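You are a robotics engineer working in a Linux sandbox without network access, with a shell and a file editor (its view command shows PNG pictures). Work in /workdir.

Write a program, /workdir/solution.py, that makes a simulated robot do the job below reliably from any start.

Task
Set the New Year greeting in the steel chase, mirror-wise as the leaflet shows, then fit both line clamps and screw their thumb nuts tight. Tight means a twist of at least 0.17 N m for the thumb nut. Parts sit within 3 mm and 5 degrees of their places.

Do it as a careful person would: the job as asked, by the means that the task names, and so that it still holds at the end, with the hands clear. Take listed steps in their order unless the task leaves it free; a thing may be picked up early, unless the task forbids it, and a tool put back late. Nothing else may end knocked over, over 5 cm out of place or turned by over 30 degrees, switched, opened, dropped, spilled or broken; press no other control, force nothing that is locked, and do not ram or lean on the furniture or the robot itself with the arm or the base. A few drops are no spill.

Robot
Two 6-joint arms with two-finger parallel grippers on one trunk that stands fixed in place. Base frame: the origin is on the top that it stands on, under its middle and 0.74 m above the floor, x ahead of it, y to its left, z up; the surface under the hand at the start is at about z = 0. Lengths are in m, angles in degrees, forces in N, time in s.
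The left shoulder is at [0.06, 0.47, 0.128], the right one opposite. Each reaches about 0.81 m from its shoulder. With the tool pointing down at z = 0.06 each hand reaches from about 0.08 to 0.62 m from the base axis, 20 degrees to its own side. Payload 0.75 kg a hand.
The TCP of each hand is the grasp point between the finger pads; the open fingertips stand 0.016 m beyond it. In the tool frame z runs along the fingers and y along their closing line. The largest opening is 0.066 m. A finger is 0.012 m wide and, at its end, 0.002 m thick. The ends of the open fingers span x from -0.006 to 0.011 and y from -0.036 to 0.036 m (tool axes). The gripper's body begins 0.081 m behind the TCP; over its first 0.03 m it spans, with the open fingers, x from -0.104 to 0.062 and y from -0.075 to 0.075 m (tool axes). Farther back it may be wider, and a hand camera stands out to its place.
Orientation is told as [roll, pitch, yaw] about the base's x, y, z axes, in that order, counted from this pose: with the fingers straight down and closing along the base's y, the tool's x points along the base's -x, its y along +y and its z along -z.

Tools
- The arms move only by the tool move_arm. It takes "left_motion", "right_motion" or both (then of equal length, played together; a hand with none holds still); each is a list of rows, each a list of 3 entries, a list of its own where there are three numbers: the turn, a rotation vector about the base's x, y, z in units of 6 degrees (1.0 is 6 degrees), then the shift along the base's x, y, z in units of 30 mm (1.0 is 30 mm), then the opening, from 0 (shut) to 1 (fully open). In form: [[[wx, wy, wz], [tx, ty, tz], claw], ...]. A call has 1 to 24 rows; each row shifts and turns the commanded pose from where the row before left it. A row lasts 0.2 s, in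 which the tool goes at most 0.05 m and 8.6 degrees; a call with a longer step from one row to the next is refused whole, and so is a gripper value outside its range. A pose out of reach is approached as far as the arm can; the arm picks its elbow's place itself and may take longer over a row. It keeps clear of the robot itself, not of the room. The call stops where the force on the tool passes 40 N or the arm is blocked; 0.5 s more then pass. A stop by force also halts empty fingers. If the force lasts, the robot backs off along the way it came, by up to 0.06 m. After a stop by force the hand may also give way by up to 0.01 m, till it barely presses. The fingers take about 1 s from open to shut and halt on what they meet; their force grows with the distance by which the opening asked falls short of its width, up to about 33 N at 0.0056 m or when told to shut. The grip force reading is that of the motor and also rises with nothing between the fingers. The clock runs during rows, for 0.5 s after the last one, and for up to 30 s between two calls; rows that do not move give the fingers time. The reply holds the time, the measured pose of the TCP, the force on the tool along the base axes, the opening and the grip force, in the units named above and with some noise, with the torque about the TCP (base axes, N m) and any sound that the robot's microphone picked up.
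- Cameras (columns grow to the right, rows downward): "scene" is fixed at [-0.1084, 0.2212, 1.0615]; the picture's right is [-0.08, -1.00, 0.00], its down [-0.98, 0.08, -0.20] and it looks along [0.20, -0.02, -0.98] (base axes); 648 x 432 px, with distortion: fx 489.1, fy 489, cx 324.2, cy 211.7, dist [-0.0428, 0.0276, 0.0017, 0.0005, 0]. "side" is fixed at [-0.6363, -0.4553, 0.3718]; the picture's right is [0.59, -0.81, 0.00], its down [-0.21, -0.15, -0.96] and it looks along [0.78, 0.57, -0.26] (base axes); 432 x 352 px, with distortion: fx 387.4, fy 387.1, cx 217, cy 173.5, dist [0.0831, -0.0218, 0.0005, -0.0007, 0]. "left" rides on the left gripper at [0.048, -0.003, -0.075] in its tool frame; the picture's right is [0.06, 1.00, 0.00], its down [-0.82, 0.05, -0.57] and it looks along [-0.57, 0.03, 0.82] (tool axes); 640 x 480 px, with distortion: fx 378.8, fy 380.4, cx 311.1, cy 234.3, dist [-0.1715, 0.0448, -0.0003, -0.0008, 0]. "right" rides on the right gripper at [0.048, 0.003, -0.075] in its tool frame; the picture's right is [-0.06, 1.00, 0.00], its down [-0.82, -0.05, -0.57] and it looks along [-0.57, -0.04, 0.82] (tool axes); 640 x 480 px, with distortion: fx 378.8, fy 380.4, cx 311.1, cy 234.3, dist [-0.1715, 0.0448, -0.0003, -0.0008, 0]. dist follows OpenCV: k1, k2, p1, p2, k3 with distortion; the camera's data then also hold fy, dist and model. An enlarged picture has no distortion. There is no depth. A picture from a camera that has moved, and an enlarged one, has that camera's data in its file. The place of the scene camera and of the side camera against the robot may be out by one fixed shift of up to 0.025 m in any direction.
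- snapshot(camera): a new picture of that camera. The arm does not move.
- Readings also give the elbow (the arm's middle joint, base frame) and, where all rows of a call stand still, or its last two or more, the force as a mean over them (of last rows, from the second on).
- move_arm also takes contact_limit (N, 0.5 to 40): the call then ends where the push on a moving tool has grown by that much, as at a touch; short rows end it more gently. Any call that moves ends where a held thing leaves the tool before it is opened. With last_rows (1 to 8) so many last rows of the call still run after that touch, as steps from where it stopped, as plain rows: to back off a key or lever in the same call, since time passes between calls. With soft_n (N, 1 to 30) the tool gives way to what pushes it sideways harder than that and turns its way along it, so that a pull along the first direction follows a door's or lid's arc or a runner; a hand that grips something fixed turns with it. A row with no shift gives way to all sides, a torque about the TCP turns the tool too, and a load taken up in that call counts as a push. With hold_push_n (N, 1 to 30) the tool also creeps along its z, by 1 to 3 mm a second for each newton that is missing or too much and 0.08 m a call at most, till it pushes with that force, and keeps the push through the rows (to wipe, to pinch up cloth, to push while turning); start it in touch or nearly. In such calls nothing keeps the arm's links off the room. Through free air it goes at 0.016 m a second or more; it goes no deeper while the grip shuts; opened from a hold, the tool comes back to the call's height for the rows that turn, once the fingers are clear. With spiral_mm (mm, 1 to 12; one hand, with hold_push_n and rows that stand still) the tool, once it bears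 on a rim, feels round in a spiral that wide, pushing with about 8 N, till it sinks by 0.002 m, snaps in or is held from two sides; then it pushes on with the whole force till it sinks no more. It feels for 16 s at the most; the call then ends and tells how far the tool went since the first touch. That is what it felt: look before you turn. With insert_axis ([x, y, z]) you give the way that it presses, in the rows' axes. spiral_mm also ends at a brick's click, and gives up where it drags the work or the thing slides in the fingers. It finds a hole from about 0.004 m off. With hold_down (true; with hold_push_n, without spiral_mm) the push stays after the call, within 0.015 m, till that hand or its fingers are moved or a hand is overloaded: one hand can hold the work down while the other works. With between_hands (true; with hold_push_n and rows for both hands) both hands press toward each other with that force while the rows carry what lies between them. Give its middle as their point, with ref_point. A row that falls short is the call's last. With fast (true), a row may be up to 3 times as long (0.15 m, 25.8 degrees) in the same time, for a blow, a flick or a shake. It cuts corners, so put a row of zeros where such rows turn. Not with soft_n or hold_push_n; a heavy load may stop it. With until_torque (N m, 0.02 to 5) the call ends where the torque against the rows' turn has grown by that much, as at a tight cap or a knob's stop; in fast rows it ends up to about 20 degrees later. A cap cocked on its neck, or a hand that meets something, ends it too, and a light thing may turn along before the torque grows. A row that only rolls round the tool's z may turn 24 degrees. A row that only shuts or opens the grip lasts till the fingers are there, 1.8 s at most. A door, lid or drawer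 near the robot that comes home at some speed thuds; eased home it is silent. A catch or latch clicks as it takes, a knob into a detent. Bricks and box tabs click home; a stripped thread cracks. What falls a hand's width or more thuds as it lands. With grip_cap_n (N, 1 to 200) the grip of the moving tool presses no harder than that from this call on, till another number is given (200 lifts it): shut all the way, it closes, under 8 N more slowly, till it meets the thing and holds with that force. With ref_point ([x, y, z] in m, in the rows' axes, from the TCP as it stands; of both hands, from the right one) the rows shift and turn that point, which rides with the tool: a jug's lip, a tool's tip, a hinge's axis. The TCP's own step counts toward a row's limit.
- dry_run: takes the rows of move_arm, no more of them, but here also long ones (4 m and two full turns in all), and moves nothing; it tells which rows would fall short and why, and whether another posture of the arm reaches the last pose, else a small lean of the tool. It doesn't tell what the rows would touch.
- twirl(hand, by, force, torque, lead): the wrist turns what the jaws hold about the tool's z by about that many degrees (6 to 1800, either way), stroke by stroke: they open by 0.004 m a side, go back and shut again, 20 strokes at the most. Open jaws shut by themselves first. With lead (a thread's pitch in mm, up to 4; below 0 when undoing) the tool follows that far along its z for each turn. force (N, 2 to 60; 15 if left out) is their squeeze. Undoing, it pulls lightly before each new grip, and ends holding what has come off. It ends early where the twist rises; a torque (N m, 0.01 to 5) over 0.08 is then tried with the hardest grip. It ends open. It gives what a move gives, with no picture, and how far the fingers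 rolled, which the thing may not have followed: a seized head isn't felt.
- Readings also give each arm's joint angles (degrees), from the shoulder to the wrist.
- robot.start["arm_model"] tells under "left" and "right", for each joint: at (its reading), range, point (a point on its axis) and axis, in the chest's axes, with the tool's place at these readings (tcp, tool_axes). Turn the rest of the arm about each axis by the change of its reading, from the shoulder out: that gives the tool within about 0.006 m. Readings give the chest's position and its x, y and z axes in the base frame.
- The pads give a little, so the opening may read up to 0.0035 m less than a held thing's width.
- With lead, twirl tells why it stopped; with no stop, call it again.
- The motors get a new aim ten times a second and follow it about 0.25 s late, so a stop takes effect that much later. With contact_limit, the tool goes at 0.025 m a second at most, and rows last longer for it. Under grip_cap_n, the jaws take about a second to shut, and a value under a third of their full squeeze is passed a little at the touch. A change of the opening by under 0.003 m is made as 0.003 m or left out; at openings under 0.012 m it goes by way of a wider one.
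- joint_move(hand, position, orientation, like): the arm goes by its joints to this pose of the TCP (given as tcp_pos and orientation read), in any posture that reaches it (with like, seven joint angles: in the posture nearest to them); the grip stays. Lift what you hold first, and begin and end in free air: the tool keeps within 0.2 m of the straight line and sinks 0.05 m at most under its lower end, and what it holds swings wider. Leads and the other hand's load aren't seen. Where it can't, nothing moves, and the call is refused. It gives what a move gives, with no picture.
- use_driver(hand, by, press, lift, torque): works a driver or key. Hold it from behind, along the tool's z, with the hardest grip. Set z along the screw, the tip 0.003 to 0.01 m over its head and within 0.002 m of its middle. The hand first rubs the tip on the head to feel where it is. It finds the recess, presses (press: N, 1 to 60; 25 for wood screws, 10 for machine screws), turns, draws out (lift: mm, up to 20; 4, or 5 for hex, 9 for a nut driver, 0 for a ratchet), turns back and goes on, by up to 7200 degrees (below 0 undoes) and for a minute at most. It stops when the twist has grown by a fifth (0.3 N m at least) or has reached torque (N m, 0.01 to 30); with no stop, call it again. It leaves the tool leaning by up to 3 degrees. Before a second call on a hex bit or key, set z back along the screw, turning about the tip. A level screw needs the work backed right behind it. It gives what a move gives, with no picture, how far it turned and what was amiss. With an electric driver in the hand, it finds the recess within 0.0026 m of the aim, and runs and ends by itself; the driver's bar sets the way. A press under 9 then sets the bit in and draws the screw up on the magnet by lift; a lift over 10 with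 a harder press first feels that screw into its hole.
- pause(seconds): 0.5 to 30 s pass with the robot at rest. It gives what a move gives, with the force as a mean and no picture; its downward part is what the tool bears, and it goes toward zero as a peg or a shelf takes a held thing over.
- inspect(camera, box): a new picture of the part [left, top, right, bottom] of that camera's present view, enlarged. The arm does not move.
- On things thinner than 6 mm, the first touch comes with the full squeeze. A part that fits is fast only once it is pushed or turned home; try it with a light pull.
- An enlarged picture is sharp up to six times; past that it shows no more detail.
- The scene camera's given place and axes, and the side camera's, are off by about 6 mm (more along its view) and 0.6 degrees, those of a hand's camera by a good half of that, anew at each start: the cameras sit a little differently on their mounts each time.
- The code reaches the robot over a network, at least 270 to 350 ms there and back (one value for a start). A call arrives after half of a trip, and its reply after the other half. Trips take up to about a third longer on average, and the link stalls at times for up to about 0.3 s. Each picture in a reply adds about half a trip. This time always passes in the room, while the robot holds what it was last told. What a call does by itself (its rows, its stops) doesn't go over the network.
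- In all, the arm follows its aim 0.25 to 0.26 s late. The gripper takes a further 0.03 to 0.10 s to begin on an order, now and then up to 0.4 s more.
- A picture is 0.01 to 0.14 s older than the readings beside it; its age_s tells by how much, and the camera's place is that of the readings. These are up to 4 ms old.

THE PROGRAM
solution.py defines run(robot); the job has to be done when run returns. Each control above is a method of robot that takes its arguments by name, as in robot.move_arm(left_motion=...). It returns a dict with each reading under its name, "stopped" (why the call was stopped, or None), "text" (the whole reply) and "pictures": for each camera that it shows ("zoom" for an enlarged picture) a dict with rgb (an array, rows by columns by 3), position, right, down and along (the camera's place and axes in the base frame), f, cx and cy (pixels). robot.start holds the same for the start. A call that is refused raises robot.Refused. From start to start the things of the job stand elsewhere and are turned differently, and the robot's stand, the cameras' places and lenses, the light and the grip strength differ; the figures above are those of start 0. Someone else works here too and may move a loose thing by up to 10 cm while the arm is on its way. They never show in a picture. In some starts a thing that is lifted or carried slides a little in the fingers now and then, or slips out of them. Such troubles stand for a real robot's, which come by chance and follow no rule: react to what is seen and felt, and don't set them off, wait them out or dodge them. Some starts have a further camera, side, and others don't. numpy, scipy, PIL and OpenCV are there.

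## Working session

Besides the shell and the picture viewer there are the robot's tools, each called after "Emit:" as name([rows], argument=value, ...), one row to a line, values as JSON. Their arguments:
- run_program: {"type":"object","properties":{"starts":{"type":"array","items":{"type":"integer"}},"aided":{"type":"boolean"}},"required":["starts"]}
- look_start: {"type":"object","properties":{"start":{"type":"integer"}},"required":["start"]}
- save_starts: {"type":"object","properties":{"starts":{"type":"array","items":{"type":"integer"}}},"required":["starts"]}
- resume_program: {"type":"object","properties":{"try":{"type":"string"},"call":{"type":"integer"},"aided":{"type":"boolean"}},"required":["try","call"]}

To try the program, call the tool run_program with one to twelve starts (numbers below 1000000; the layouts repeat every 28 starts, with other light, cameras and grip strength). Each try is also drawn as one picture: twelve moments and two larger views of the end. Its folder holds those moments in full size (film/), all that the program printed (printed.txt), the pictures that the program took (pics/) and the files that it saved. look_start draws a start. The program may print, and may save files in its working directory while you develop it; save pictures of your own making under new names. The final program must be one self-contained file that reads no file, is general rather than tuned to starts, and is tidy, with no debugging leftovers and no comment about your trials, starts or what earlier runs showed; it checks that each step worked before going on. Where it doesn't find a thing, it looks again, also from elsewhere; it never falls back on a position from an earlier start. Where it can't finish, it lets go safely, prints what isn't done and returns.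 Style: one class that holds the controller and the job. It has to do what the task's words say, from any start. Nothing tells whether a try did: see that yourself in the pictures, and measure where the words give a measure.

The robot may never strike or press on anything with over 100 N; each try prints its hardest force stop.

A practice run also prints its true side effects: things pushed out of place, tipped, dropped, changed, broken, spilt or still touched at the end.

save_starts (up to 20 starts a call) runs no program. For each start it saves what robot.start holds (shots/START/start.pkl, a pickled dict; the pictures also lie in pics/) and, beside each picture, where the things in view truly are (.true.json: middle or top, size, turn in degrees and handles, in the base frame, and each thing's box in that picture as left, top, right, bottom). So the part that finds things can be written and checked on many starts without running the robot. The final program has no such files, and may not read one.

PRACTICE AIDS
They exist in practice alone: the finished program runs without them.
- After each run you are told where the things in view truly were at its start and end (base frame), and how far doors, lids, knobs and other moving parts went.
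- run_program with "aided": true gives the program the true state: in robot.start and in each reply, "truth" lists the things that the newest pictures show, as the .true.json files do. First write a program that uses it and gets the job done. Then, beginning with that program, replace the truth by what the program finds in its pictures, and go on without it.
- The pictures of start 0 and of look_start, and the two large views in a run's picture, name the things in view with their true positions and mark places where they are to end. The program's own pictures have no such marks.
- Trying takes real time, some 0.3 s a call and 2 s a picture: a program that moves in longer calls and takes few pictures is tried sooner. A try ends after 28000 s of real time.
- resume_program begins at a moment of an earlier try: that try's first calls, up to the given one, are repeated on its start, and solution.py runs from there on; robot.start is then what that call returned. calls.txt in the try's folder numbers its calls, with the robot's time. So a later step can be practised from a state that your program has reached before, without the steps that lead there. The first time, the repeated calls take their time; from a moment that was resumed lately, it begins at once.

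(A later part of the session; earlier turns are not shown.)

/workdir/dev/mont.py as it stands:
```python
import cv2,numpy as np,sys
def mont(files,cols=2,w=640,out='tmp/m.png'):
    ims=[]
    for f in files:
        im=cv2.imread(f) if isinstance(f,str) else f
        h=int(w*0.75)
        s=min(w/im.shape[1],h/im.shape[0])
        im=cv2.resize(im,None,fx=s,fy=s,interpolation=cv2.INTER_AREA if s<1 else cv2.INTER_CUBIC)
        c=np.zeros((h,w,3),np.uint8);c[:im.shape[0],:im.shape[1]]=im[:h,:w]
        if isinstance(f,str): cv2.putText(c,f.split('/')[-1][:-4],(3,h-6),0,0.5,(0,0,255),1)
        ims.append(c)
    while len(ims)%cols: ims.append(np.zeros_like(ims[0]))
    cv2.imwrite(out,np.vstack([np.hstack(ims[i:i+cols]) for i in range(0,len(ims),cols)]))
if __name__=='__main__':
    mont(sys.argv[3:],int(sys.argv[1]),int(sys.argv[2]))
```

Emit:
run_program(starts=[20], aided=true)

```text
start 20: the program ran to its end; ended at 184 s after 160 calls; force stops 0; side effects: none; picture: runs/004_start20/film.png
truly, at the start (base frame, m): steel type chase middle [0.27, 0.054, 0.015], turned -88.0 degrees; blank spacer middle [0.172, -0.105, 0.017], turned -91.0 degrees; letter h type middle [0.324, 0.351, 0.019], turned -94.0 degrees; letter a type middle [0.22, 0.306, 0.019], turned -94.0 degrees; letter p type middle [0.122, -0.104, 0.019], turned -91.0 degrees; letter p type middle [0.174, 0.361, 0.019], turned -94.0 degrees; letter y type middle [0.267, 0.251, 0.019], turned -94.0 degrees; blank spacer middle [0.167, 0.258, 0.017], turned -94.0 degrees; line clamp middle [0.318, 0.276, 0.013], turned -94.0 degrees; star type middle [0.121, -0.156, 0.019], turned -91.0 degrees; figure two type middle [0.171, -0.157, 0.019], turned -91.0 degrees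; figure nought type middle [0.07, -0.206, 0.019], turned -91.0 degrees; figure two type middle [0.17, 0.309, 0.019], turned -94.0 degrees; figure seven type middle [0.073, -0.103, 0.019], turned -91.0 degrees; star type middle [0.224, 0.358, 0.019], turned -94.0 degrees; line clamp middle [0.222, -0.134, 0.013], turned -91.0 degrees
truly, at the end (base frame, m): steel type chase middle [0.27, 0.054, 0.015], turned -88.0 degrees; blank spacer middle [0.172, -0.105, 0.017], turned -91.0 degrees; letter h type middle [0.324, 0.351, 0.019], turned -94.0 degrees; letter a type middle [0.22, 0.306, 0.019], turned -94.0 degrees; letter p type middle [0.122, -0.104, 0.019], turned -91.0 degrees; letter p type middle [0.174, 0.361, 0.019], turned -94.0 degrees; letter y type middle [0.267, 0.251, 0.019], turned -94.0 degrees; blank spacer middle [0.167, 0.258, 0.017], turned -94.0 degrees; line clamp middle [0.318, 0.276, 0.013], turned -94.0 degrees; star type middle [0.121, -0.156, 0.019], turned -91.0 degrees; figure two type middle [0.171, -0.157, 0.019], turned -91.0 degrees; figure nought type middle [0.07, -0.206, 0.019], turned -91.0 degrees; figure two type middle [0.17, 0.309, 0.019], turned -94.0 degrees; figure seven type middle [0.073, -0.103, 0.019], turned -91.0 degrees; star type middle [0.224, 0.358, 0.019], turned -94.0 degrees; line clamp middle [0.222, -0.134, 0.013], turned -91.0 degrees
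  53.3  62. ] err [  3.7 -30.8 -12.2] [-1.3  0.8 -4.2] q [68.4, 41.0, 0.0, 61.6, 0.4, 78.9, -19.5] F [0.2, 2.1, 0.9] op 0.0 22.4 None
s2 t 159.6 cmd [250.   53.3  61. ] err [  3.9 -30.3 -11.2] [-1.1  0.8 -4.2] q [68.4, 41.0, 0.0, 61.6, 0.4, 78.7, -19.5] F [1.7, 3.2, 0.5] op 0.0 22.9 None
s2 t 160.6 cmd [250.   53.3  60. ] err [  4.4 -29.4 -10.2] [-0.9  0.7 -4.2] q [68.4, 41.0, 0.0, 61.6, 0.4, 78.5, -19.5] F [2.7, 6.4, 1.9] op 0.0 22.7 None
s2 t 161.6 cmd [250.   53.3  59. ] err [  4.5 -29.3  -9.2] [-0.8  0.7 -4.2] q [68.4, 41.0, 0.0, 61.6, 0.4, 78.4, -19.5] F [2.1, 4.8, 1.6] op 0.0 22.4 None
s2 t 162.6 cmd [250.   53.3  58. ] err [  4.6 -29.2  -9.9] [-0.7  0.6 -4.3] q [68.4, 41.0, 0.0, 61.9, 0.4, 78.0, -19.5] F [3.7, 9.4, 2.5] op 0.0 22.3 None
s2 t 163.7 cmd [250.   53.3  57. ] err [  4.6 -29.2  -9. ] [-0.7  0.6 -4.3] q [68.4, 41.0, 0.0, 61.9, 0.4, 77.9, -19.5] F [4.2, 9.2, 2.2] op 0.0 22.7 None
s2 t 164.7 cmd [250.   53.3  56. ] err [  4.7 -28.9  -8.3] [-0.6  0.6 -4.3] q [68.4, 41.0, 0.0, 62.0, 0.4, 77.8, -19.5] F [3.4, 8.9, 2.0] op 0.0 22.3 None
s2 t 165.7 cmd [250.   53.3  57. ] err [  4.7 -28.9  -9.3] [-0.6  0.6 -4.3] q [68.4, 41.0, 0.0, 62.0, 0.4, 77.8, -19.5] F [1.4, 3.8, 1.7] op 0.0 22.7 None
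s2 t 166.8 cmd [250.   53.3  58. ] err [  4.7 -28.9 -10.3] [-0.6  0.6 -4.3] q [68.4, 41.0, 0.0, 62.0, 0.4, 77.8, -19.5] F [0.7, 1.5, -1.1] op 0.0 22.8 None
s2 t 167.8 cmd [250.   53.3  59. ] err [  4.7 -28.9 -11.3] [-0.6  0.6 -4.3] q [68.4, 41.0, 0.0, 62.0, 0.4, 77.8, -19.5] F [-0.5, -0.5, -2.1] op 0.0 22.3 None
s2 t 168.8 cmd [250.   53.3  60. ] err [  4.6 -29.2 -12.3] [-0.7  0.6 -4.2] q [68.4, 41.0, 0.0, 62.0, 0.4, 77.9, -19.5] F [-0.1, -2.9, -1.8] op 0.0 22.4 None
pause t 173.1 cmd [250.   53.3  60. ] err [  4.6 -29.2 -12.3] [-0.7  0.6 -4.2] q [68.4, 41.0, 0.0, 62.0, 0.4, 77.9, -19.5] F [-0.5, -3.4, -2.5] op 0.0 22.4 None
up t 174.9 cmd [270.  54. 200.] err [  5.7 -25.6  -3.5] [ 0.   0.1 -4.3] q [66.6, 50.9, 0.0, 14.5, 0.1, 114.7, -21.1] F [-2.7, -7.2, -1.7] op 0.0659 0.1 None
tray t 177.7 cmd [ 146.7 -152.7  180. ] err [  7.3 -24.5  -4. ] [-0.8  0.5 -4.1] q [72.0, -8.2, 0.0, 109.2, 0.3, 79.8, -13.0] F [3.7, 9.0, 3.6] op 0.0659 0.0 None
tray t 179.6 cmd [ 146.7 -152.7  100. ] err [  5.7 -27.9   6.1] [ 0.7  0.1 -4.1] q [72.1, -5.7, 0.0, 120.7, 0.3, 64.4, -12.9] F [0.3, 1.3, 4.2] op 0.0659 0.1 None
home t 183.9 cmd [ 395.6 -470.4  203.8] err [  2.9 -26.3  -0.6] [-0.2 -0.3 -3.8] q [-4.3, -3.3, 0.0, 98.7, -0.3, 84.9, -0.7] F [-8.2, 1.1, -4.8] op 0.0659 0.1 None
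```

```bash
cd /workdir; ls runs/004_start20; cut -c1-170 runs/004_start20/printed.txt | head -95 | sed 's/  */ /g'
```

```text
calls.txt
film
film.png
log.pkl
pics
printed.txt
solution.py
[{'name': 'steel type chase', 'centre': [0.27, 0.054, 0.015], 'size': [0.21, 0.092, 0.029], 'yaw': -88.0, 'tilt': 0, 'foot_top_z': [0.0, 0.029]}, {'name': 'blank spacer',
hi t 3.7 cmd [270. 54. 200.] err [-0.4 3.6 -3.1] [0.1 0.4 0.6] q [62.9, 21.1, 0.0, 66.9, 0.3, 92.2, -24.5] F [-5.4, 11.9, -5.4] op 0.0659 0.2 None
mid t 5.6 cmd [271. 24. 140.] err [-0.4 2.6 1.6] [-0.4 0.1 -0. ] q [64.5, 27.4, 0.0, 67.6, 0.3, 84.8, -23.6] F [0.6, -1.2, 4.1] op 0.0659 0.0 None
lo t 7.5 cmd [269. 84. 90.] err [ -2.9 1.9 -14. ] [1.5 1.2 0.1] q [61.6, 21.1, 0.0, 90.5, 0.3, 70.3, -26.4] F [6.0, -11.2, -1.2] op 0.0659 0.0 None
lo t 9.2 cmd [290. 54.7 60. ] err [-4.4 5.2 -0.5] [0.2 0.4 0.1] q [61.1, 27.1, 0.0, 84.1, 0.3, 69.2, -27.0] F [-6.0, 8.8, 1.1] op 0.0659 0.0 None
claw t 12.1 cmd [290. 54.7 60. ] err [-3.9 4.4 -0.7] [0.1 0.4 0.1] q [61.1, 27.2, 0.0, 83.9, 0.3, 69.1, -27.0] F [-4.6, 8.1, 0.4] op 0.023 0.0 None
claw t 14.6 cmd [290. 54.7 60. ] err [-3.8 4.3 -0.7] [0.1 0.4 0.1] q [61.1, 27.2, 0.0, 83.9, 0.3, 69.1, -27.0] F [-5.3, 8.3, 1.0] op 0.0 23.6 None
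s0 t 16.0 cmd [291. 54.7 60. ] err [-4.2 4.4 -0.8] [0.1 0.4 0.1] q [61.0, 27.3, 0.0, 83.8, 0.3, 69.1, -27.1] F [-5.0, 9.8, 1.2] op 0.0 24.8 None
s0 t 17.0 cmd [292. 54.7 60. ] err [-4.6 4. -1. ] [0.1 0.4 0.1] q [60.9, 27.4, 0.0, 83.8, 0.3, 69.1, -27.2] F [-5.3, 8.6, -0.6] op 0.0 24.6 None
s0 t 18.0 cmd [293. 54.7 60. ] err [-3.9 2.6 -1.2] [-0.1 0.3 0.1] q [60.8, 27.7, 0.0, 83.4, 0.3, 69.1, -27.3] F [-6.1, 7.8, -0.6] op 0.0 24.8 None
s0 t 19.0 cmd [294. 54.7 60. ] err [-4. 2.2 -1.8] [-0.1 0.3 0.1] q [60.8, 27.9, 0.0, 83.1, 0.3, 69.1, -27.3] F [-6.6, 9.4, -0.5] op 0.0 23.7 None
s0 t 20.1 cmd [295. 54.7 60. ] err [-5. 2.2 -1.8] [-0.1 0.3 0.1] q [60.8, 27.9, 0.0, 83.1, 0.3, 69.1, -27.3] F [-5.3, 9.7, 0.2] op 0.0 24.5 None
s0 t 21.1 cmd [296. 54.7 60. ] err [-4.7 2.8 -2.2] [-0.1 0.3 -0. ] q [60.6, 27.9, 0.0, 83.1, 0.3, 69.1, -27.5] F [-3.8, 4.9, 0.8] op 0.0 24.1 None
s0 t 22.1 cmd [295. 54.7 60. ] err [-3.7 2.8 -2.2] [-0.1 0.3 -0. ] q [60.6, 27.9, 0.0, 83.1, 0.3, 69.1, -27.5] F [-3.3, 4.3, 0.9] op 0.0 24.2 None
s0 t 23.2 cmd [294. 54.7 60. ] err [-2.7 2.8 -2.2] [-0.1 0.3 -0. ] q [60.6, 27.9, 0.0, 83.1, 0.3, 69.1, -27.5] F [-3.6, 4.9, 0.5] op 0.0 24.3 None
s0 t 24.2 cmd [293. 54.7 60. ] err [-1.7 2.8 -2.2] [-0.1 0.3 -0. ] q [60.6, 27.9, 0.0, 83.1, 0.3, 69.1, -27.5] F [-1.9, 3.1, 1.2] op 0.0 24.2 None
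s0 t 25.2 cmd [292. 54.7 60. ] err [-1. 2.7 -2.2] [-0.1 0.3 -0. ] q [60.6, 27.9, 0.0, 83.1, 0.3, 69.1, -27.5] F [0.3, 1.5, 2.3] op 0.0 24.2 None
s0 t 26.2 cmd [291. 54.7 60. ] err [-1.1 1.9 -2. ] [-0.1 0.3 -0. ] q [60.8, 27.9, 0.0, 83.1, 0.3, 69.0, -27.3] F [1.0, -1.1, 2.1] op 0.0 24.1 None
s0 t 27.2 cmd [290. 54.7 60. ] err [ 0. 1.8 -2. ] [-0.2 0.3 -0. ] q [60.8, 27.9, 0.0, 83.1, 0.3, 69.0, -27.3] F [1.9, -2.2, 3.5] op 0.0 24.2 None
s0 t 28.2 cmd [289. 54.7 60. ] err [-1. 2.8 -4.4] [0.1 0.4 0.1] q [60.9, 27.9, 0.0, 83.5, 0.3, 68.9, -27.2] F [1.8, -4.6, 2.5] op 0.0 23.4 None
s0 t 29.3 cmd [288. 54.7 60. ] err [-0.7 2.3 -4.6] [0.1 0.4 0.1] q [61.1, 27.9, 0.0, 83.6, 0.3, 68.8, -27.0] F [2.5, -3.9, 2.6] op 0.0 24.3 None
s0 t 30.3 cmd [287. 54.7 60. ] err [-0.8 2.3 -5. ] [0.2 0.4 0.1] q [61.2, 27.9, 0.0, 83.7, 0.3, 68.8, -26.9] F [2.4, -4.8, 1.4] op 0.0 24.1 None
s0 t 31.3 cmd [286. 54.7 60. ] err [-0.8 2.9 -6.2] [0.3 0.5 0.1] q [61.2, 27.9, 0.0, 83.9, 0.3, 68.7, -26.8] F [4.2, -5.3, 1.4] op 0.0 24.4 None
s0 t 32.3 cmd [287. 54.7 60. ] err [-1.8 2.9 -6.2] [0.3 0.5 0.1] q [61.2, 27.9, 0.0, 83.9, 0.3, 68.7, -26.8] F [1.0, -1.2, 0.3] op 0.0 24.6 None
s0 t 33.3 cmd [288. 54.7 60. ] err [-2.8 3. -6.2] [0.3 0.5 0.1] q [61.2, 27.9, 0.0, 83.9, 0.3, 68.7, -26.8] F [-1.4, 2.7, -0.1] op 0.0 24.3 None
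s0 t 34.3 cmd [289. 54.7 60. ] err [-3.8 3. -6.2] [0.3 0.5 0.1] q [61.2, 27.9, 0.0, 83.9, 0.3, 68.7, -26.8] F [-1.3, 2.1, -1.0] op 0.0 23.9 None
s0 t 35.3 cmd [290. 54.7 60. ] err [-4.6 3. -6.2] [0.3 0.5 0.1] q [61.2, 27.9, 0.0, 83.9, 0.3, 68.7, -26.8] F [-3.1, 3.1, -1.9] op 0.0 24.2 None
s1 t 36.3 cmd [290. 55.7 60. ] err [-3.8 2.5 -6.5] [0.3 0.5 0.1] q [61.1, 27.9, 0.0, 83.9, 0.3, 68.7, -27.0] F [1.6, -5.3, 2.0] op 0.0 24.3 None
s1 t 37.3 cmd [290. 56.7 60. ] err [-4.1 2.1 -7.3] [0.4 0.5 0.1] q [61.1, 27.9, 0.0, 84.1, 0.3, 68.6, -27.0] F [3.1, -6.8, 2.0] op 0.0 24.6 None
s1 t 38.3 cmd [290. 57.7 60. ] err [-4.6 1.9 -8.5] [0.5 0.6 0.1] q [61.1, 27.9, 0.0, 84.4, 0.3, 68.5, -27.0] F [3.6, -6.5, 1.6] op 0.0 24.3 None
s1 t 39.3 cmd [290. 58.7 60. ] err [-3.7 2.2 -9. ] [0.6 0.6 0.1] q [60.9, 27.9, 0.0, 84.5, 0.3, 68.5, -27.1] F [3.7, -7.1, -0.3] op 0.0 24.2 None
s1 t 40.4 cmd [290. 59.7 60. ] err [-3.6 1.2 -9. ] [0.6 0.6 0.1] q [60.9, 27.9, 0.0, 84.5, 0.3, 68.5, -27.2] F [3.7, -7.6, 1.0] op 0.0 24.2 None
s1 t 41.4 cmd [290. 60.7 60. ] err [ -3.7 1.8 -10.3] [0.8 0.7 0.1] q [60.8, 27.9, 0.0, 84.8, 0.3, 68.4, -27.3] F [4.1, -7.7, 0.4] op 0.0 23.7 None
s1 t 42.4 cmd [290. 59.7 60. ] err [ -3.7 2.8 -10.3] [0.8 0.7 0.1] q [60.8, 27.9, 0.0, 84.8, 0.3, 68.4, -27.3] F [4.4, -7.9, 0.3] op 0.0 24.7 None
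s1 t 43.4 cmd [290. 58.7 60. ] err [ -3.7 3.8 -10.3] [0.8 0.7 0.1] q [60.8, 27.9, 0.0, 84.8, 0.3, 68.4, -27.3] F [1.0, -0.7, -0.8] op 0.0 24.1 None
s1 t 44.4 cmd [290. 57.7 60. ] err [ -3.7 4.8 -10.3] [0.8 0.7 0.1] q [60.8, 27.9, 0.0, 84.8, 0.3, 68.4, -27.3] F [-2.0, 3.3, -2.1] op 0.0 24.7 None
s1 t 45.4 cmd [290. 56.7 60. ] err [-3.1 4.9 -9.7] [0.6 0.7 0.1] q [60.8, 27.9, 0.0, 84.6, 0.3, 68.4, -27.3] F [-2.4, 6.2, -2.8] op 0.0 23.7 None
s1 t 46.4 cmd [290. 55.7 60. ] err [-2.3 4.6 -7.9] [0.4 0.6 0.1] q [60.8, 27.9, 0.0, 84.3, 0.3, 68.5, -27.3] F [-3.6, 6.6, -2.2] op 0.0 23.9 None
s1 t 47.6 cmd [290. 54.7 60. ] err [-2.4 5.2 -7.7] [0.4 0.5 0.1] q [60.9, 27.9, 0.0, 84.2, 0.3, 68.5, -27.2] F [-3.5, 7.0, -1.1] op 0.0 24.2 None
s1 t 48.6 cmd [290. 53.7 60. ] err [-2.4 4.3 -5.6] [0.2 0.4 0.1] q [61.0, 27.9, 0.0, 83.8, 0.3, 68.7, -27.1] F [-3.7, 8.4, -1.3] op 0.0 24.1 None
s1 t 49.6 cmd [290. 52.7 60. ] err [-2.3 4.5 -4.5] [0.1 0.4 0.1] q [61.0, 27.9, 0.0, 83.6, 0.3, 68.7, -27.1] F [-4.5, 9.4, -1.1] op 0.0 24.5 None
s1 t 50.6 cmd [290. 51.7 60. ] err [-2. 4.6 -3.5] [-0.1 0.3 0.1] q [61.0, 27.9, 0.0, 83.3, 0.3, 68.8, -27.1] F [-5.8, 10.6, 0.0] op 0.0 23.9 None
s1 t 51.7 cmd [290. 50.7 60. ] err [-1.3 4.5 -2.2] [-0.2 0.2 0.1] q [61.0, 28.0, 0.0, 83.0, 0.3, 69.0, -27.0] F [-5.5, 10.1, -0.3] op 0.0 24.1 None
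s1 t 52.7 cmd [290. 51.7 60. ] err [-1.8 3.2 -2.2] [-0.2 0.2 0.1] q [61.1, 28.0, 0.0, 83.0, 0.3, 69.0, -27.0] F [-4.4, 7.9, 0.3] op 0.0 24.1 None
s1 t 53.7 cmd [290. 52.7 60. ] err [-1.8 2.2 -2.2] [-0.2 0.2 0.1] q [61.1, 28.0, 0.0, 83.0, 0.3, 69.0, -27.0] F [-2.2, 3.0, 1.0] op 0.0 23.8 None
s1 t 54.7 cmd [290. 53.7 60. ] err [-1.8 1.2 -2.2] [-0.2 0.2 0.1] q [61.1, 28.0, 0.0, 83.0, 0.3, 69.0, -27.0] F [0.3, -1.6, 1.1] op 0.0 24.7 None
s1 t 55.7 cmd [290. 54.7 60. ] err [-2.8 1.7 -3.9] [0.1 0.4 0.1] q [61.1, 28.0, 0.0, 83.4, 0.3, 68.9, -27.0] F [2.3, -3.5, 1.8] op 0.0 24.2 None
s2 t 56.7 cmd [290. 54.7 61. ] err [-3. 2. -5.3] [0.1 0.4 0.1] q [61.1, 28.0, 0.0, 83.5, 0.3, 68.9, -27.0] F [-0.8, 0.1, 0.6] op 0.0 24.3 None
s2 t 57.7 cmd [290. 54.7 62. ] err [-3. 2. -6.3] [0.1 0.4 0.1] q [61.1, 28.0, 0.0, 83.5, 0.3, 68.9, -27.0] F [-1.4, 1.2, -0.9] op 0.0 23.8 None
s2 t 58.7 cmd [290. 54.7 63. ] err [-3.1 2.4 -7.4] [0.2 0.4 0.1] q [61.1, 28.0, 0.0, 83.5, 0.3, 69.0, -27.0] F [-1.8, 2.8, -1.1] op 0.0 24.2 None
s2 t 59.7 cmd [290. 54.7 64. ] err [-3.2 2.5 -8.4] [0.2 0.5 0.1] q [61.1, 28.0, 0.0, 83.5, 0.3, 69.0, -27.0] F [-1.2, 0.2, -1.1] op 0.0 24.3 None
s2 t 60.7 cmd [290. 54.7 65. ] err [-3.4 2.8 -9.4] [0.3 0.5 0.1] q [61.1, 28.0, 0.0, 83.5, 0.3, 69.1, -27.0] F [-1.2, 0.7, -1.3] op 0.0 24.4 None
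s2 t 61.8 cmd [290. 54.7 66. ] err [ -4. 3.6 -10.3] [0.6 0.6 0.1] q [61.1, 28.0, 0.0, 83.5, 0.3, 69.4, -27.0] F [-2.0, 4.0, -2.6] op 0.0 23.7 None
s2 t 62.8 cmd [290. 54.7 65. ] err [-4. 3.7 -9.3] [0.6 0.7 0.1] q [61.1, 28.0, 0.0, 83.5, 0.3, 69.5, -27.0] F [-3.2, 5.3, -1.8] op 0.0 24.1 None
s2 t 63.8 cmd [290. 54.7 64. ] err [-4. 3.7 -8.3] [0.6 0.7 0.1] q [61.1, 28.0, 0.0, 83.5, 0.3, 69.5, -27.0] F [-1.9, 3.8, -1.9] op 0.0 24.5 None
s2 t 64.8 cmd [290. 54.7 63. ] err [-4. 3.7 -7.3] [0.6 0.7 0.1] q [61.1, 28.0, 0.0, 83.5, 0.3, 69.5, -27.0] F [-1.3, 2.4, 0.0] op 0.0 24.3 None
s2 t 65.8 cmd [290. 54.7 62. ] err [-3.8 3.3 -6.3] [0.5 0.6 0.1] q [61.1, 28.0, 0.0, 83.5, 0.3, 69.3, -27.0] F [-0.7, 1.7, 0.3] op 0.0 24.3 None
s2 t 66.8 cmd [290. 54.7 61. ] err [-3.6 3. -5.3] [0.4 0.5 0.1] q [61.1, 28.0, 0.0, 83.5, 0.3, 69.2, -27.0] F [-0.2, 1.0, 1.0] op 0.0 24.1 None
s2 t 67.8 cmd [290. 54.7 60. ] err [-3.3 2.5 -4.3] [0.2 0.5 0.1] q [61.1, 28.0, 0.0, 83.5, 0.3, 69.0, -27.0] F [-0.1, -1.3, 1.8] op 0.0 24.1 None
s2 t 68.8 cmd [290. 54.7 59. ] err [-3.1 1.9 -3.3] [0.1 0.4 0.1] q [61.1, 28.0, 0.0, 83.5, 0.3, 68.9, -27.0] F [0.3, -1.8, 1.1] op 0.0 24.0 None
s2 t 69.8 cmd [290. 54.7 58. ] err [-2.9 1.7 -2.6] [-0. 0.3 0.1] q [61.1, 28.0, 0.0, 83.5, 0.3, 68.7, -27.0] F [0.7, -4.6, 2.5] op 0.0 24.2 None
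s2 t 70.9 cmd [290. 54.7 57. ] err [-2.9 1.9 -1.9] [-0.1 0.3 0.1] q [61.1, 28.0, 0.0, 83.6, 0.3, 68.5, -27.0] F [0.7, -0.6, 2.5] op 0.0 24.5 None
s2 t 71.9 cmd [290. 54.7 56. ] err [-2.9 1.9 -0.9] [-0.1 0.3 0.1] q [61.1, 28.0, 0.0, 83.6, 0.3, 68.5, -27.0] F [0.2, -1.4, 2.1] op 0.0 24.3 None
s2 t 72.9 cmd [290. 54.7 57. ] err [-2.9 1.9 -1.9] [-0.1 0.3 0.1] q [61.1, 28.0, 0.0, 83.6, 0.3, 68.5, -27.0] F [-0.5, -1.0, 2.5] op 0.0 24.4 None
s2 t 73.9 cmd [290. 54.7 58. ] err [-2.9 1.9 -2.9] [-0.1 0.3 0.1] q [61.1, 28.0, 0.0, 83.6, 0.3, 68.5, -27.0] F [-0.6, 1.2, 1.2] op 0.0 24.0 None
s2 t 75.0 cmd [290. 54.7 59. ] err [-2.9 1.9 -3.9] [-0.1 0.3 0.1] q [61.1, 28.0, 0.0, 83.6, 0.3, 68.5, -27.0] F [-1.8, 1.6, 1.1] op 0.0 23.4 None
s2 t 76.0 cmd [290. 54.7 60. ] err [-2.9 1.9 -4.9] [-0.1 0.3 0.1] q [61.1, 28.0, 0.0, 83.6, 0.3, 68.6, -27.0] F [-3.1, 3.5, -0.7] op 0.0 24.7 None
pause t 80.2 cmd [290. 54.7 60. ] err [-2.9 1.9 -4.9] [-0.1 0.3 0.1] q [61.1, 28.0, 0.0, 83.6, 0.3, 68.6, -27.0] F [-1.9, 3.4, -1.0] op 0.0 24.4 None
up t 82.0 cmd [270. 54. 200.] err [ 3.1 0.9 -18.9] [2.2 1.4 0.1] q [62.7, 23.8, 0.0, 65.8, 0.3, 93.0, -25.2] F [0.4, -0.9, -5.4] op 0.0659 0.1 None
tray t 84.7 cmd [244.6 301.2 180. ] err [-1.2 -2.2 -2.9] [0.2 1. 0.1] q [42.5, -19.0, 0.0, 119.4, 0.5, 80.5, -51.5] F [6.3, -5.6, 2.4] op 0.0659 0.2 None
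tray t 86.6 cmd [244.6 301.2 100. ] err [-0.8 -0.1 5.1] [-0.7 0. 0. ] q [42.2, -15.5, 0.0, 130.8, 0.5, 64.4, -52.1] F [-0.2, -0.9, 3.0] op 0.0659 0.0 None
home t 91.0 cmd [323.6 483.4 277.7] err [-3.2 -0.5 -0.3] [ 0.1 -0.5 -0.7] q [-2.6, -18.0, 0.0, 99.3, -0.3, 98.6, -3.4] F [-6.3, -0.6, -6.6] op 0.0659 0.1 None
hi t 95.5 cmd [270. 54. 200.] err [ 5.4 -25.8 -3.2] [ 0.1 0.3 -4.8] q [66.5, 51.1, 0.0, 14.0, 0.3, 114.9, -20.6] F [-1.7, -5.3, -0.9] op 0.0659 0.1 None
mid t 97.4 cmd [269. 84. 140.] err [ 4.4 -29.6 -3.9] [-0.4 0.5 -4.2] q [67.7, 55.8, 0.0, 17.0, 0.4, 107.8, -20.0] F [-4.5, -10.3, -0.7] op 0.0659 0.0 None
lo t 99.3 cmd [271. 24. 90.] err [ 3.1 -27.1 -18.5] [-1.7 1.1 -4.3] q [65.2, 36.7, 0.0, 65.2, 0.4, 80.1, -22.6] F [6.6, 14.8, -0.3] op 0.0659 0.0 None
lo t 101.1 cmd [250. 53.3 60. ] err [ 4.4 -32.4 -1.7] [-0.3 0.5 -4.2] q [68.3, 39.4, 0.0, 62.9, 0.4, 78.2, -19.7] F [-5.1, -13.2, -0.3] op 0.0659 0.2 None
claw t 104.0 cmd [250. 53.3 60. ] err [ 4.8 -30.6 -2.7] [-0.2 0.5 -4.2] q [68.3, 39.7, 0.0, 62.5, 0.4, 78.1, -19.6] F [-5.7, -13.4, -1.3] op 0.0232 0.0 None
claw t 106.7 cmd [250. 53.3 60. ] err [ 4.8 -30.6 -2.7] [-0.2 0.5 -4.2] q [68.3, 39.7, 0.0, 62.5, 0.4, 78.1, -19.6] F [-4.6, -12.9, -1.6] op 0.0 22.6 None
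s0 t 108.1 cmd [251. 53.3 60. ] err [ 3.9 -29.9 -2.2] [ 0. 0.4 -4.2] q [68.3, 39.8, 0.0, 62.3, 0.4, 78.1, -19.6] F [-5.5, -14.0, -1.6] op 0.0 22.8 None
s0 t 109.1 cmd [252. 53.3 60. ] err [ 3.6 -28.7 -2.7] [ 0.1 0.4 -4.2] q [68.3, 40.1, 0.0, 61.9, 0.4, 78.2, -19.6] F [-6.4, -14.6, -1.6] op 0.0 22.9 None
s0 t 110.1 cmd [253. 53.3 60. ] err [ 2.8 -28.7 -2.7] [ 0.1 0.4 -4.2] q [68.3, 40.1, 0.0, 61.9, 0.4, 78.2, -19.6] F [-5.3, -11.4, -1.1] op 0.0 22.5 None
s0 t 111.1 cmd [254. 53.3 60. ] err [ 3.1 -29.2 -3.1] [ 0. 0.4 -4.2] q [68.1, 40.2, 0.0, 61.8, 0.4, 78.2, -19.7] F [-6.4, -14.5, -1.7] op 0.0 23.0 None
s0 t 112.1 cmd [255. 53.3 60. ] err [ 3.1 -29.6 -3.4] [ 0. 0.4 -4.2] q [68.0, 40.2, 0.0, 61.8, 0.4, 78.2, -19.9] F [-6.6, -15.4, -1.3] op 0.0 22.6 None
s0 t 113.1 cmd [256. 53.3 60. ] err [ 3.2 -29.5 -3. ] [ 0.1 0.4 -4.2] q [67.9, 40.2, 0.0, 61.7, 0.4, 78.2, -20.0] F [-6.6, -14.0, -1.4] op 0.0 22.5 None
s0 t 114.1 cmd [255. 53.3 60. ] err [ 4.3 -29.3 -3.3] [ 0.1 0.4 -4.2] q [67.9, 40.3, 0.0, 61.6, 0.4, 78.2, -20.0] F [-6.2, -15.3, -2.1] op 0.0 22.7 None
s0 t 115.2 cmd [254. 53.3 60. ] err [ 5.3 -29.2 -3.3] [ 0.1 0.4 -4.2] q [67.9, 40.3, 0.0, 61.6, 0.4, 78.2, -20.0] F [-5.1, -12.0, -0.8] op 0.0 22.3 None
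s0 t 116.2 cmd [253. 53.3 60. ] err [ 6.3 -29.2 -3.3] [ 0.1 0.4 -4.2] q [67.9, 40.3, 0.0, 61.6, 0.4, 78.2, -20.0] F [-3.5, -9.9, -1.1] op 0.0 22.5 None
s0 t 117.2 cmd [252. 53.3 60. ] err [ 6.4 -28.7 -3.3] [ 0.1 0.4 -4.1] q [68.0, 40.3, 0.0, 61.6, 0.4, 78.2, -20.0] F [-2.6, -5.7, -0.8] op 0.0 22.6 None
s0 t 118.2 cmd [251. 53.3 60. ] err [ 6.5 -28.4 -3.4] [ 0.1 0.4 -4.2] q [68.1, 40.3, 0.0, 61.6, 0.4, 78.2, -19.8] F [0.7, -0.9, 0.7] op 0.0 22.5 None
s0 t 119.3 cmd [250. 53.3 60. ] err [ 6. -28.3 -3.7] [ 0. 0.4 -4.2] q [68.3, 40.3, 0.0, 61.7, 0.4, 78.2, -19.7] F [2.8, 5.1, 2.6] op 0.0 22.5 None
s0 t 120.4 cmd [249. 53.3 60. ] err [ 6.3 -28.4 -4. ] [-0.1 0.4 -4.2] q [68.3, 40.3, 0.0, 61.7, 0.4, 78.2, -19.6] F [2.7, 6.1, 2.9] op 0.0 22.4 None
s0 t 121.4 cmd [248. 53.3 60. ] err [ 6.6 -28.5 -4.8] [-0.2 0.5 -4.2] q [68.4, 40.3, 0.0, 61.8, 0.4, 78.2, -19.5] F [3.9, 6.4, 3.1] op 0.0 22.6 None
s0 t 122.5 cmd [247. 53.3 60. ] err [ 6.4 -28.5 -4.9] [-0.2 0.5 -4.2] q [68.5, 40.3, 0.0, 61.9, 0.4, 78.2, -19.4] F [1.7, 5.5, 3.7] op 0.0 23.0 None
s0 t 123.5 cmd [246. 53.3 60. ] err [ 6.7 -28.8 -6.8] [-0.4 0.5 -4.2] q [68.6, 40.3, 0.0, 62.2, 0.4, 78.0, -19.3] F [2.3, 7.0, 2.4] op 0.0 22.0 None
s0 t 124.5 cmd [247. 53.3 60. ] err [ 5.2 -28.7 -6.8] [-0.4 0.5 -4.2] q [68.6, 40.3, 0.0, 62.2, 0.4, 78.0, -19.3] F [2.4, 3.3, 1.1] op 0.0 22.9 None
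```

```bash
cd /workdir; ls runs/004_start20/pics | grep png | tr '\n' ' '; python3 dev/mont.py 3 640 $(ls runs/004_start20/pics/*_left.png | tail -9)
```

```text
000_left.png 000_right.png 000_scene.png 000_side.png 002_left.png 005_left.png 007_left.png 009_left.png 012_left.png 014_left.png 087_left.png 092_left.png 095_left.png 099_right.png 101_right.png 103_right.png 106_right.png 108_right.png 111_right.png 180_right.png 185_right.png 187_right.png 
```

View /workdir/tmp/m.png

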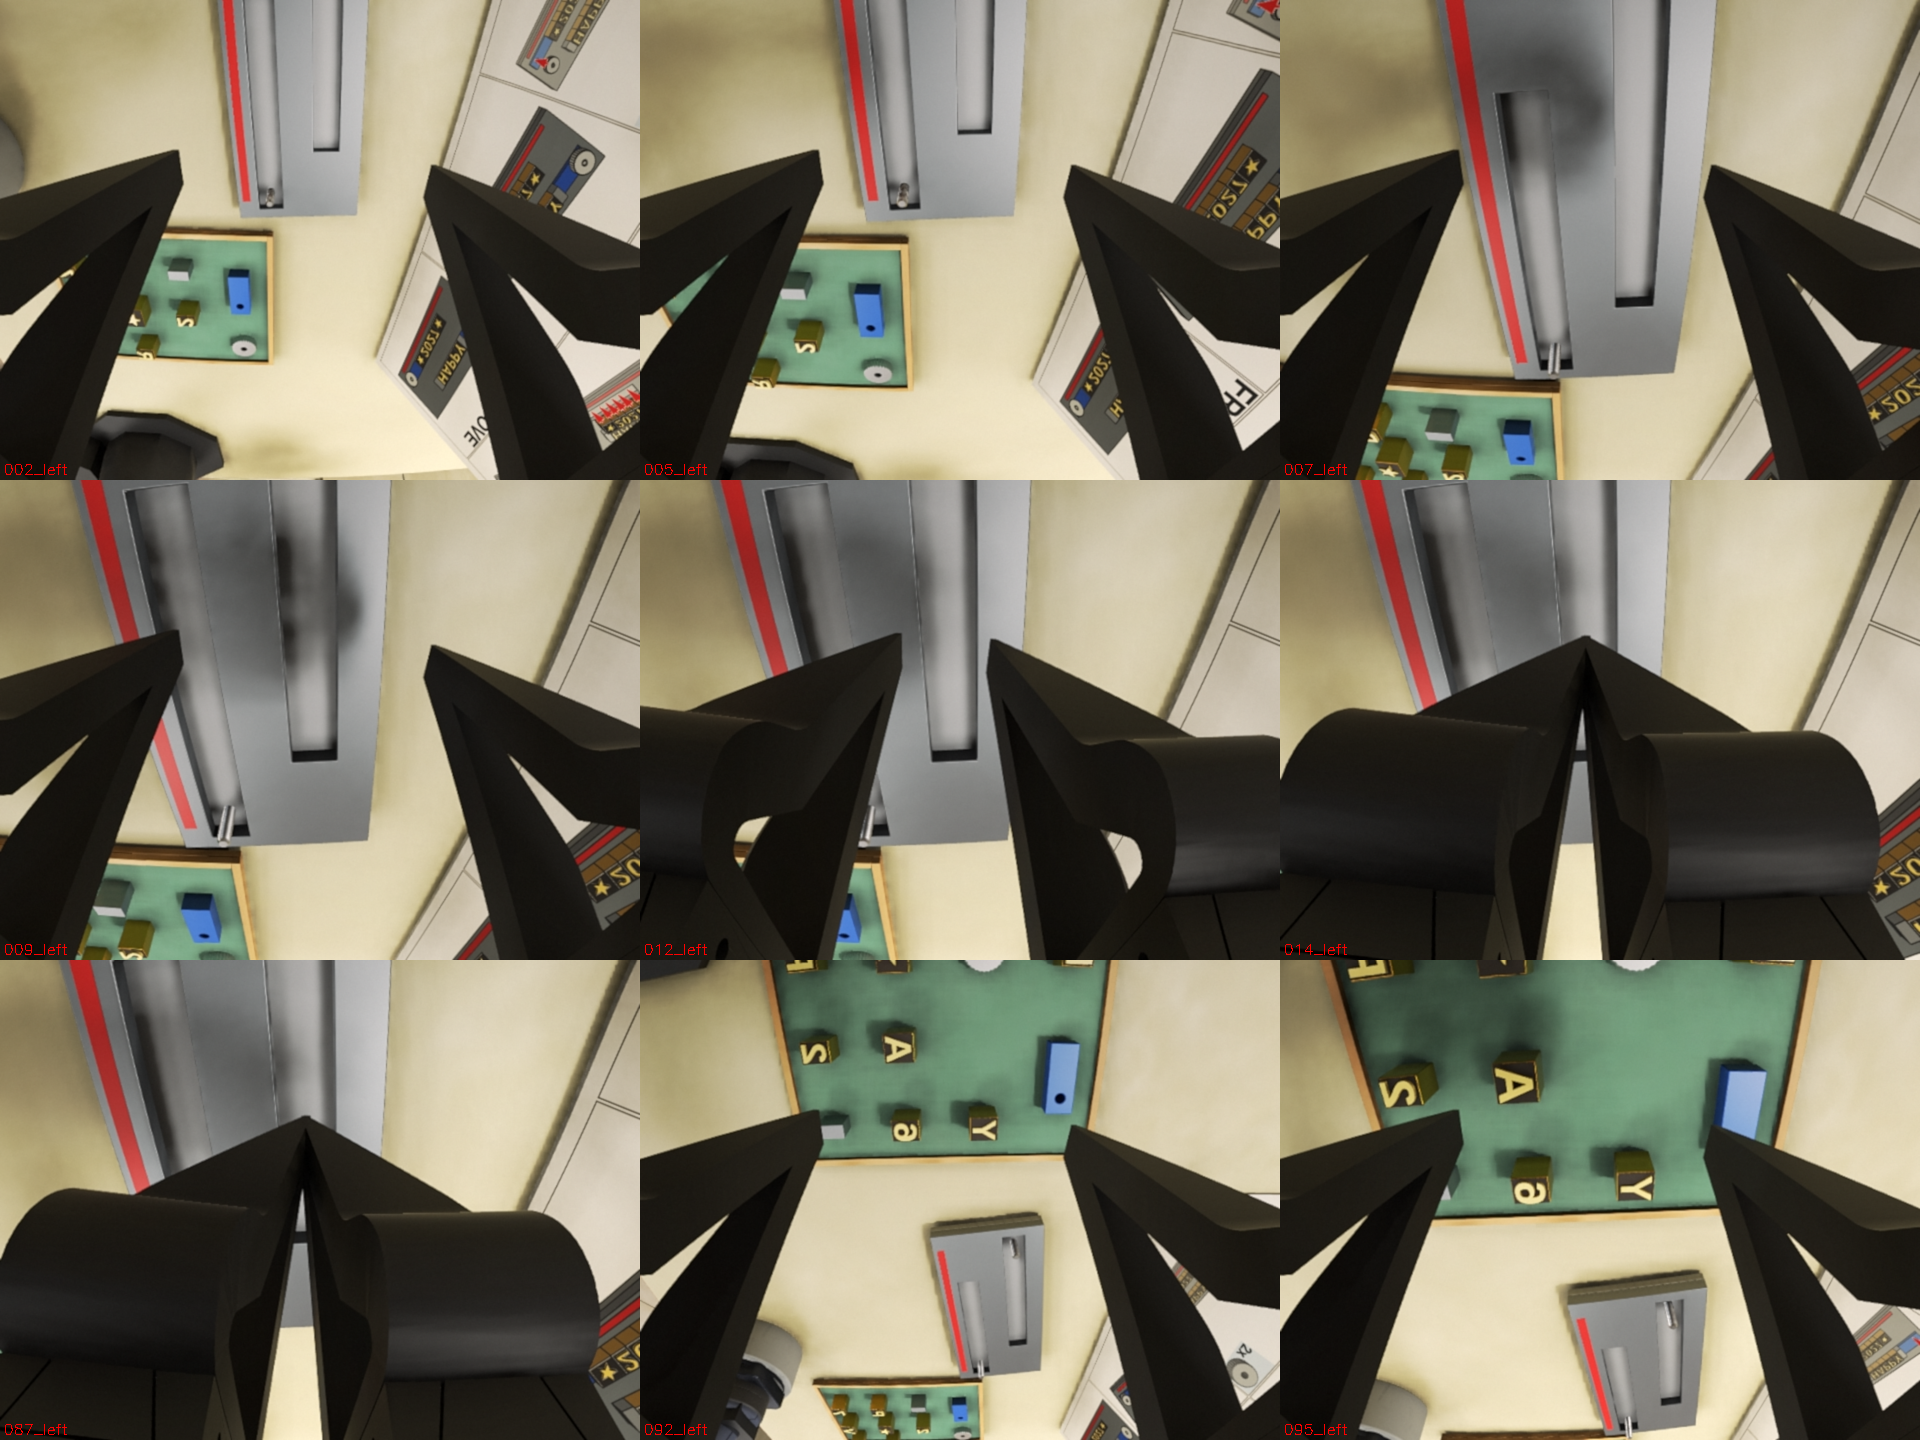

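```bash
cd /workdir; cat > dev/geo.py <<'E'
import numpy as np, json, cv2, pickle
from scipy.spatial.transform import Rotation as Rot
R0=np.diag([-1.,1,-1])
def Rz(d): return Rot.from_euler('z',d,degrees=True).as_matrix()
def ori(o): return Rot.from_euler('xyz',o,degrees=True).as_matrix()@R0
def loadpic(path):
    d=json.load(open(path[:-4]+'.json')); d['rgb']=cv2.imread(path)[...,::-1].copy(); return d
def camR(d):
    R=np.array([d['right'],d['down'],d['along']]).T
    u,_,v=np.linalg.svd(R); return u@v
E
python3 - <<'E'
import sys; sys.path.insert(0,'dev')
from geo import *
np.set_printoptions(precision=4,suppress=True,linewidth=200)
for i in range(0,28,2):
    s=pickle.load(open(f'shots/{i}/start.pkl','rb'))
    for side in ('left','right'):
        d=s['pictures'][side]; R=ori(s[side+'_orientation'])
        if side=='left' or i<4: print(i,side,R.T@(d['position']-s[side+'_tcp_pos']),R.T@d['along'],R.T@d['right'],d['f'],d['fy'],d['cx'],d['cy'],d['dist'],d['rgb'].shape)
# chase plan from scene zoom
d=loadpic('runs/003_start1/pics/006_zoom.png'); R=camR(d)
def back(u,v,z):
    r=R@[(u-d['cx'])/d['f'],(v-d['cy'])/d['f'],1]; p=np.array(d['position']); return p+r*(z-p[2])/r[2]
k=648/640
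pts={'c1':(1507,517),'c2':(1802,778),'c3':(1681,907),'c4':(1383,637),'s1a':(1496,547),'s1b':(1704,730),'s1c':(1679,754),'s1d':(1471,571),'s2a':(1503,657),'s2b':(1715,847),'s2c':(1690,873),'s2d':(1478,683),'r1':(1415,643),'r2':(1671,873),'r3':(1663,881),'r4':(1407,651)}
P={n:back((u-1280)*k,(v-480)*k,0.012) for n,(u,v) in pts.items()}
c=sum(P[n] for n in('c1','c2','c3','c4'))/4; ex=P['c2']-P['c1']+P['c3']-P['c4']; a=np.degrees(np.arctan2(ex[1],ex[0])); print(c,a)
for n in P: print(n,Rz(-a)@(P[n]-c)*1e3)
print(Rz(-a)@(back((1498-1280)*k,(562-480)*k,0.029)-c)*1e3,Rz(-a)@(back((1686-1280)*k,(838-480)*k,0.029)-c)*1e3)
E
```

```text
0 left [ 0.0478 -0.0016 -0.0759] [-0.5731  0.0337  0.8188] [0.0588 0.9983 0.0002] 378.8 380.4 311.1 234.3 [-0.1715  0.0448 -0.0003 -0.0008  0.    ] (480, 640, 3)
0 right [ 0.0491  0.0033 -0.0746] [-0.573  -0.0363  0.8187] [-0.0627  0.998   0.0003] 378.8 380.4 311.1 234.3 [-0.1715  0.0448 -0.0003 -0.0008  0.    ] (480, 640, 3)
2 left [ 0.0479 -0.0016 -0.0759] [-0.5753  0.0354  0.8172] [ 0.0606  0.9982 -0.0006] 378.8 380.4 311.1 234.3 [-0.1715  0.0448 -0.0003 -0.0008  0.    ] (480, 640, 3)
2 right [ 0.0492  0.003  -0.0744] [-0.5754 -0.0344  0.8172] [-0.0603  0.9982 -0.0005] 378.8 380.4 311.1 234.3 [-0.1715  0.0448 -0.0003 -0.0008  0.    ] (480, 640, 3)
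4 left [ 0.0477 -0.0018 -0.0756] [-0.5759  0.0346  0.8169] [ 0.0586  0.9983 -0.001 ] 378.8 380.4 311.1 234.3 [-0.1715  0.0448 -0.0003 -0.0008  0.    ] (480, 640, 3)
6 left [ 0.0463 -0.0014 -0.0737] [-0.5745  0.0347  0.8178] [0.0606 0.9982 0.0002] 378.8 380.4 311.1 234.3 [-0.1715  0.0448 -0.0003 -0.0008  0.    ] (480, 640, 3)
8 left [ 0.0477 -0.0019 -0.076 ] [-0.5753  0.0345  0.8171] [ 0.0591  0.9982 -0.0005] 378.8 380.4 311.1 234.3 [-0.1715  0.0448 -0.0003 -0.0008  0.    ] (480, 640, 3)
10 left [ 0.0478 -0.0017 -0.0757] [-0.574   0.0332  0.8182] [0.0587 0.9983 0.0007] 378.8 380.4 311.1 234.3 [-0.1715  0.0448 -0.0003 -0.0008  0.    ] (480, 640, 3)
12 left [ 0.0476 -0.0016 -0.0758] [-0.573   0.0338  0.8188] [0.0599 0.9982 0.0007] 378.8 380.4 311.1 234.3 [-0.1715  0.0448 -0.0003 -0.0008  0.    ] (480, 640, 3)
14 left [ 0.0478 -0.0017 -0.0755] [-0.5743  0.0338  0.818 ] [0.0594 0.9983 0.0006] 378.8 380.4 311.1 234.3 [-0.1715  0.0448 -0.0003 -0.0008  0.    ] (480, 640, 3)
16 left [ 0.0476 -0.0013 -0.0759] [-0.5739  0.0327  0.8183] [0.0589 0.9982 0.0015] 378.8 380.4 311.1 234.3 [-0.1715  0.0448 -0.0003 -0.0008  0.    ] (480, 640, 3)
18 left [ 0.0477 -0.0017 -0.0759] [-0.574   0.0347  0.8181] [ 0.0595  0.9982 -0.0007] 378.8 380.4 311.1 234.3 [-0.1715  0.0448 -0.0003 -0.0008  0.    ] (480, 640, 3)
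20 left [ 0.0476 -0.0014 -0.0759] [-0.5734  0.0345  0.8184] [ 0.0594  0.9982 -0.0005] 378.8 380.4 311.1 234.3 [-0.1715  0.0448 -0.0003 -0.0008  0.    ] (480, 640, 3)
22 left [ 0.0477 -0.0018 -0.0762] [-0.5732  0.0334  0.8188] [0.0605 0.9981 0.0015] 378.8 380.4 311.1 234.3 [-0.1715  0.0448 -0.0003 -0.0008  0.    ] (480, 640, 3)
24 left [ 0.0478 -0.0014 -0.0756] [-0.5756  0.0354  0.8169] [ 0.0597  0.9982 -0.0013] 378.8 380.4 311.1 234.3 [-0.1715  0.0448 -0.0003 -0.0008  0.    ] (480, 640, 3)
26 left [ 0.0475 -0.0018 -0.0756] [-0.5716  0.0345  0.8198] [ 0.0599  0.9982 -0.0003] 378.8 380.4 311.1 234.3 [-0.1715  0.0448 -0.0003 -0.0008  0.    ] (480, 640, 3)
[ 0.2058 -0.011   0.012 ] -119.36157874908733
c1 [-104.6757   45.7337    0.    ]
c2 [104.7401  45.0994   0.    ]
c3 [104.8936 -45.0994   0.    ]
c4 [-104.958   -45.7337    0.    ]
s1a [-97.0375  29.6643   0.    ]
s1b [51.0975 30.0701  0.    ]
s1c [50.395  12.0929  0.    ]
s1d [-97.2002  11.1705   0.    ]
s2a [-51.7052 -11.4053   0.    ]
s2b [ 96.6235 -11.1587   0.    ]
s2c [ 96.4618 -29.4187   0.    ]
s2d [-51.2746 -30.2013   0.    ]
r1 [-90.4662 -36.816    0.    ]
r2 [ 89.4965 -35.8538   0.    ]
r3 [ 89.3427 -41.5399   0.    ]
r4 [-90.4016 -42.7044  -0.    ]
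[-84.7356  20.6351  17.    ] [ 85.7721 -20.6972  17.    ]
```

```bash
cd /workdir; python3 - <<'E'
import cv2,numpy as np
a=cv2.imread('runs/004_start20/pics/009_left.png')[0:380,60:420]
b=cv2.imread('runs/004_start20/pics/106_right.png')[0:380,220:580]
cv2.imwrite('tmp/m.png',cv2.resize(np.hstack([a,b]),None,fx=2.6,fy=2.6,interpolation=cv2.INTER_CUBIC))
E
```

```text
(no output)
```

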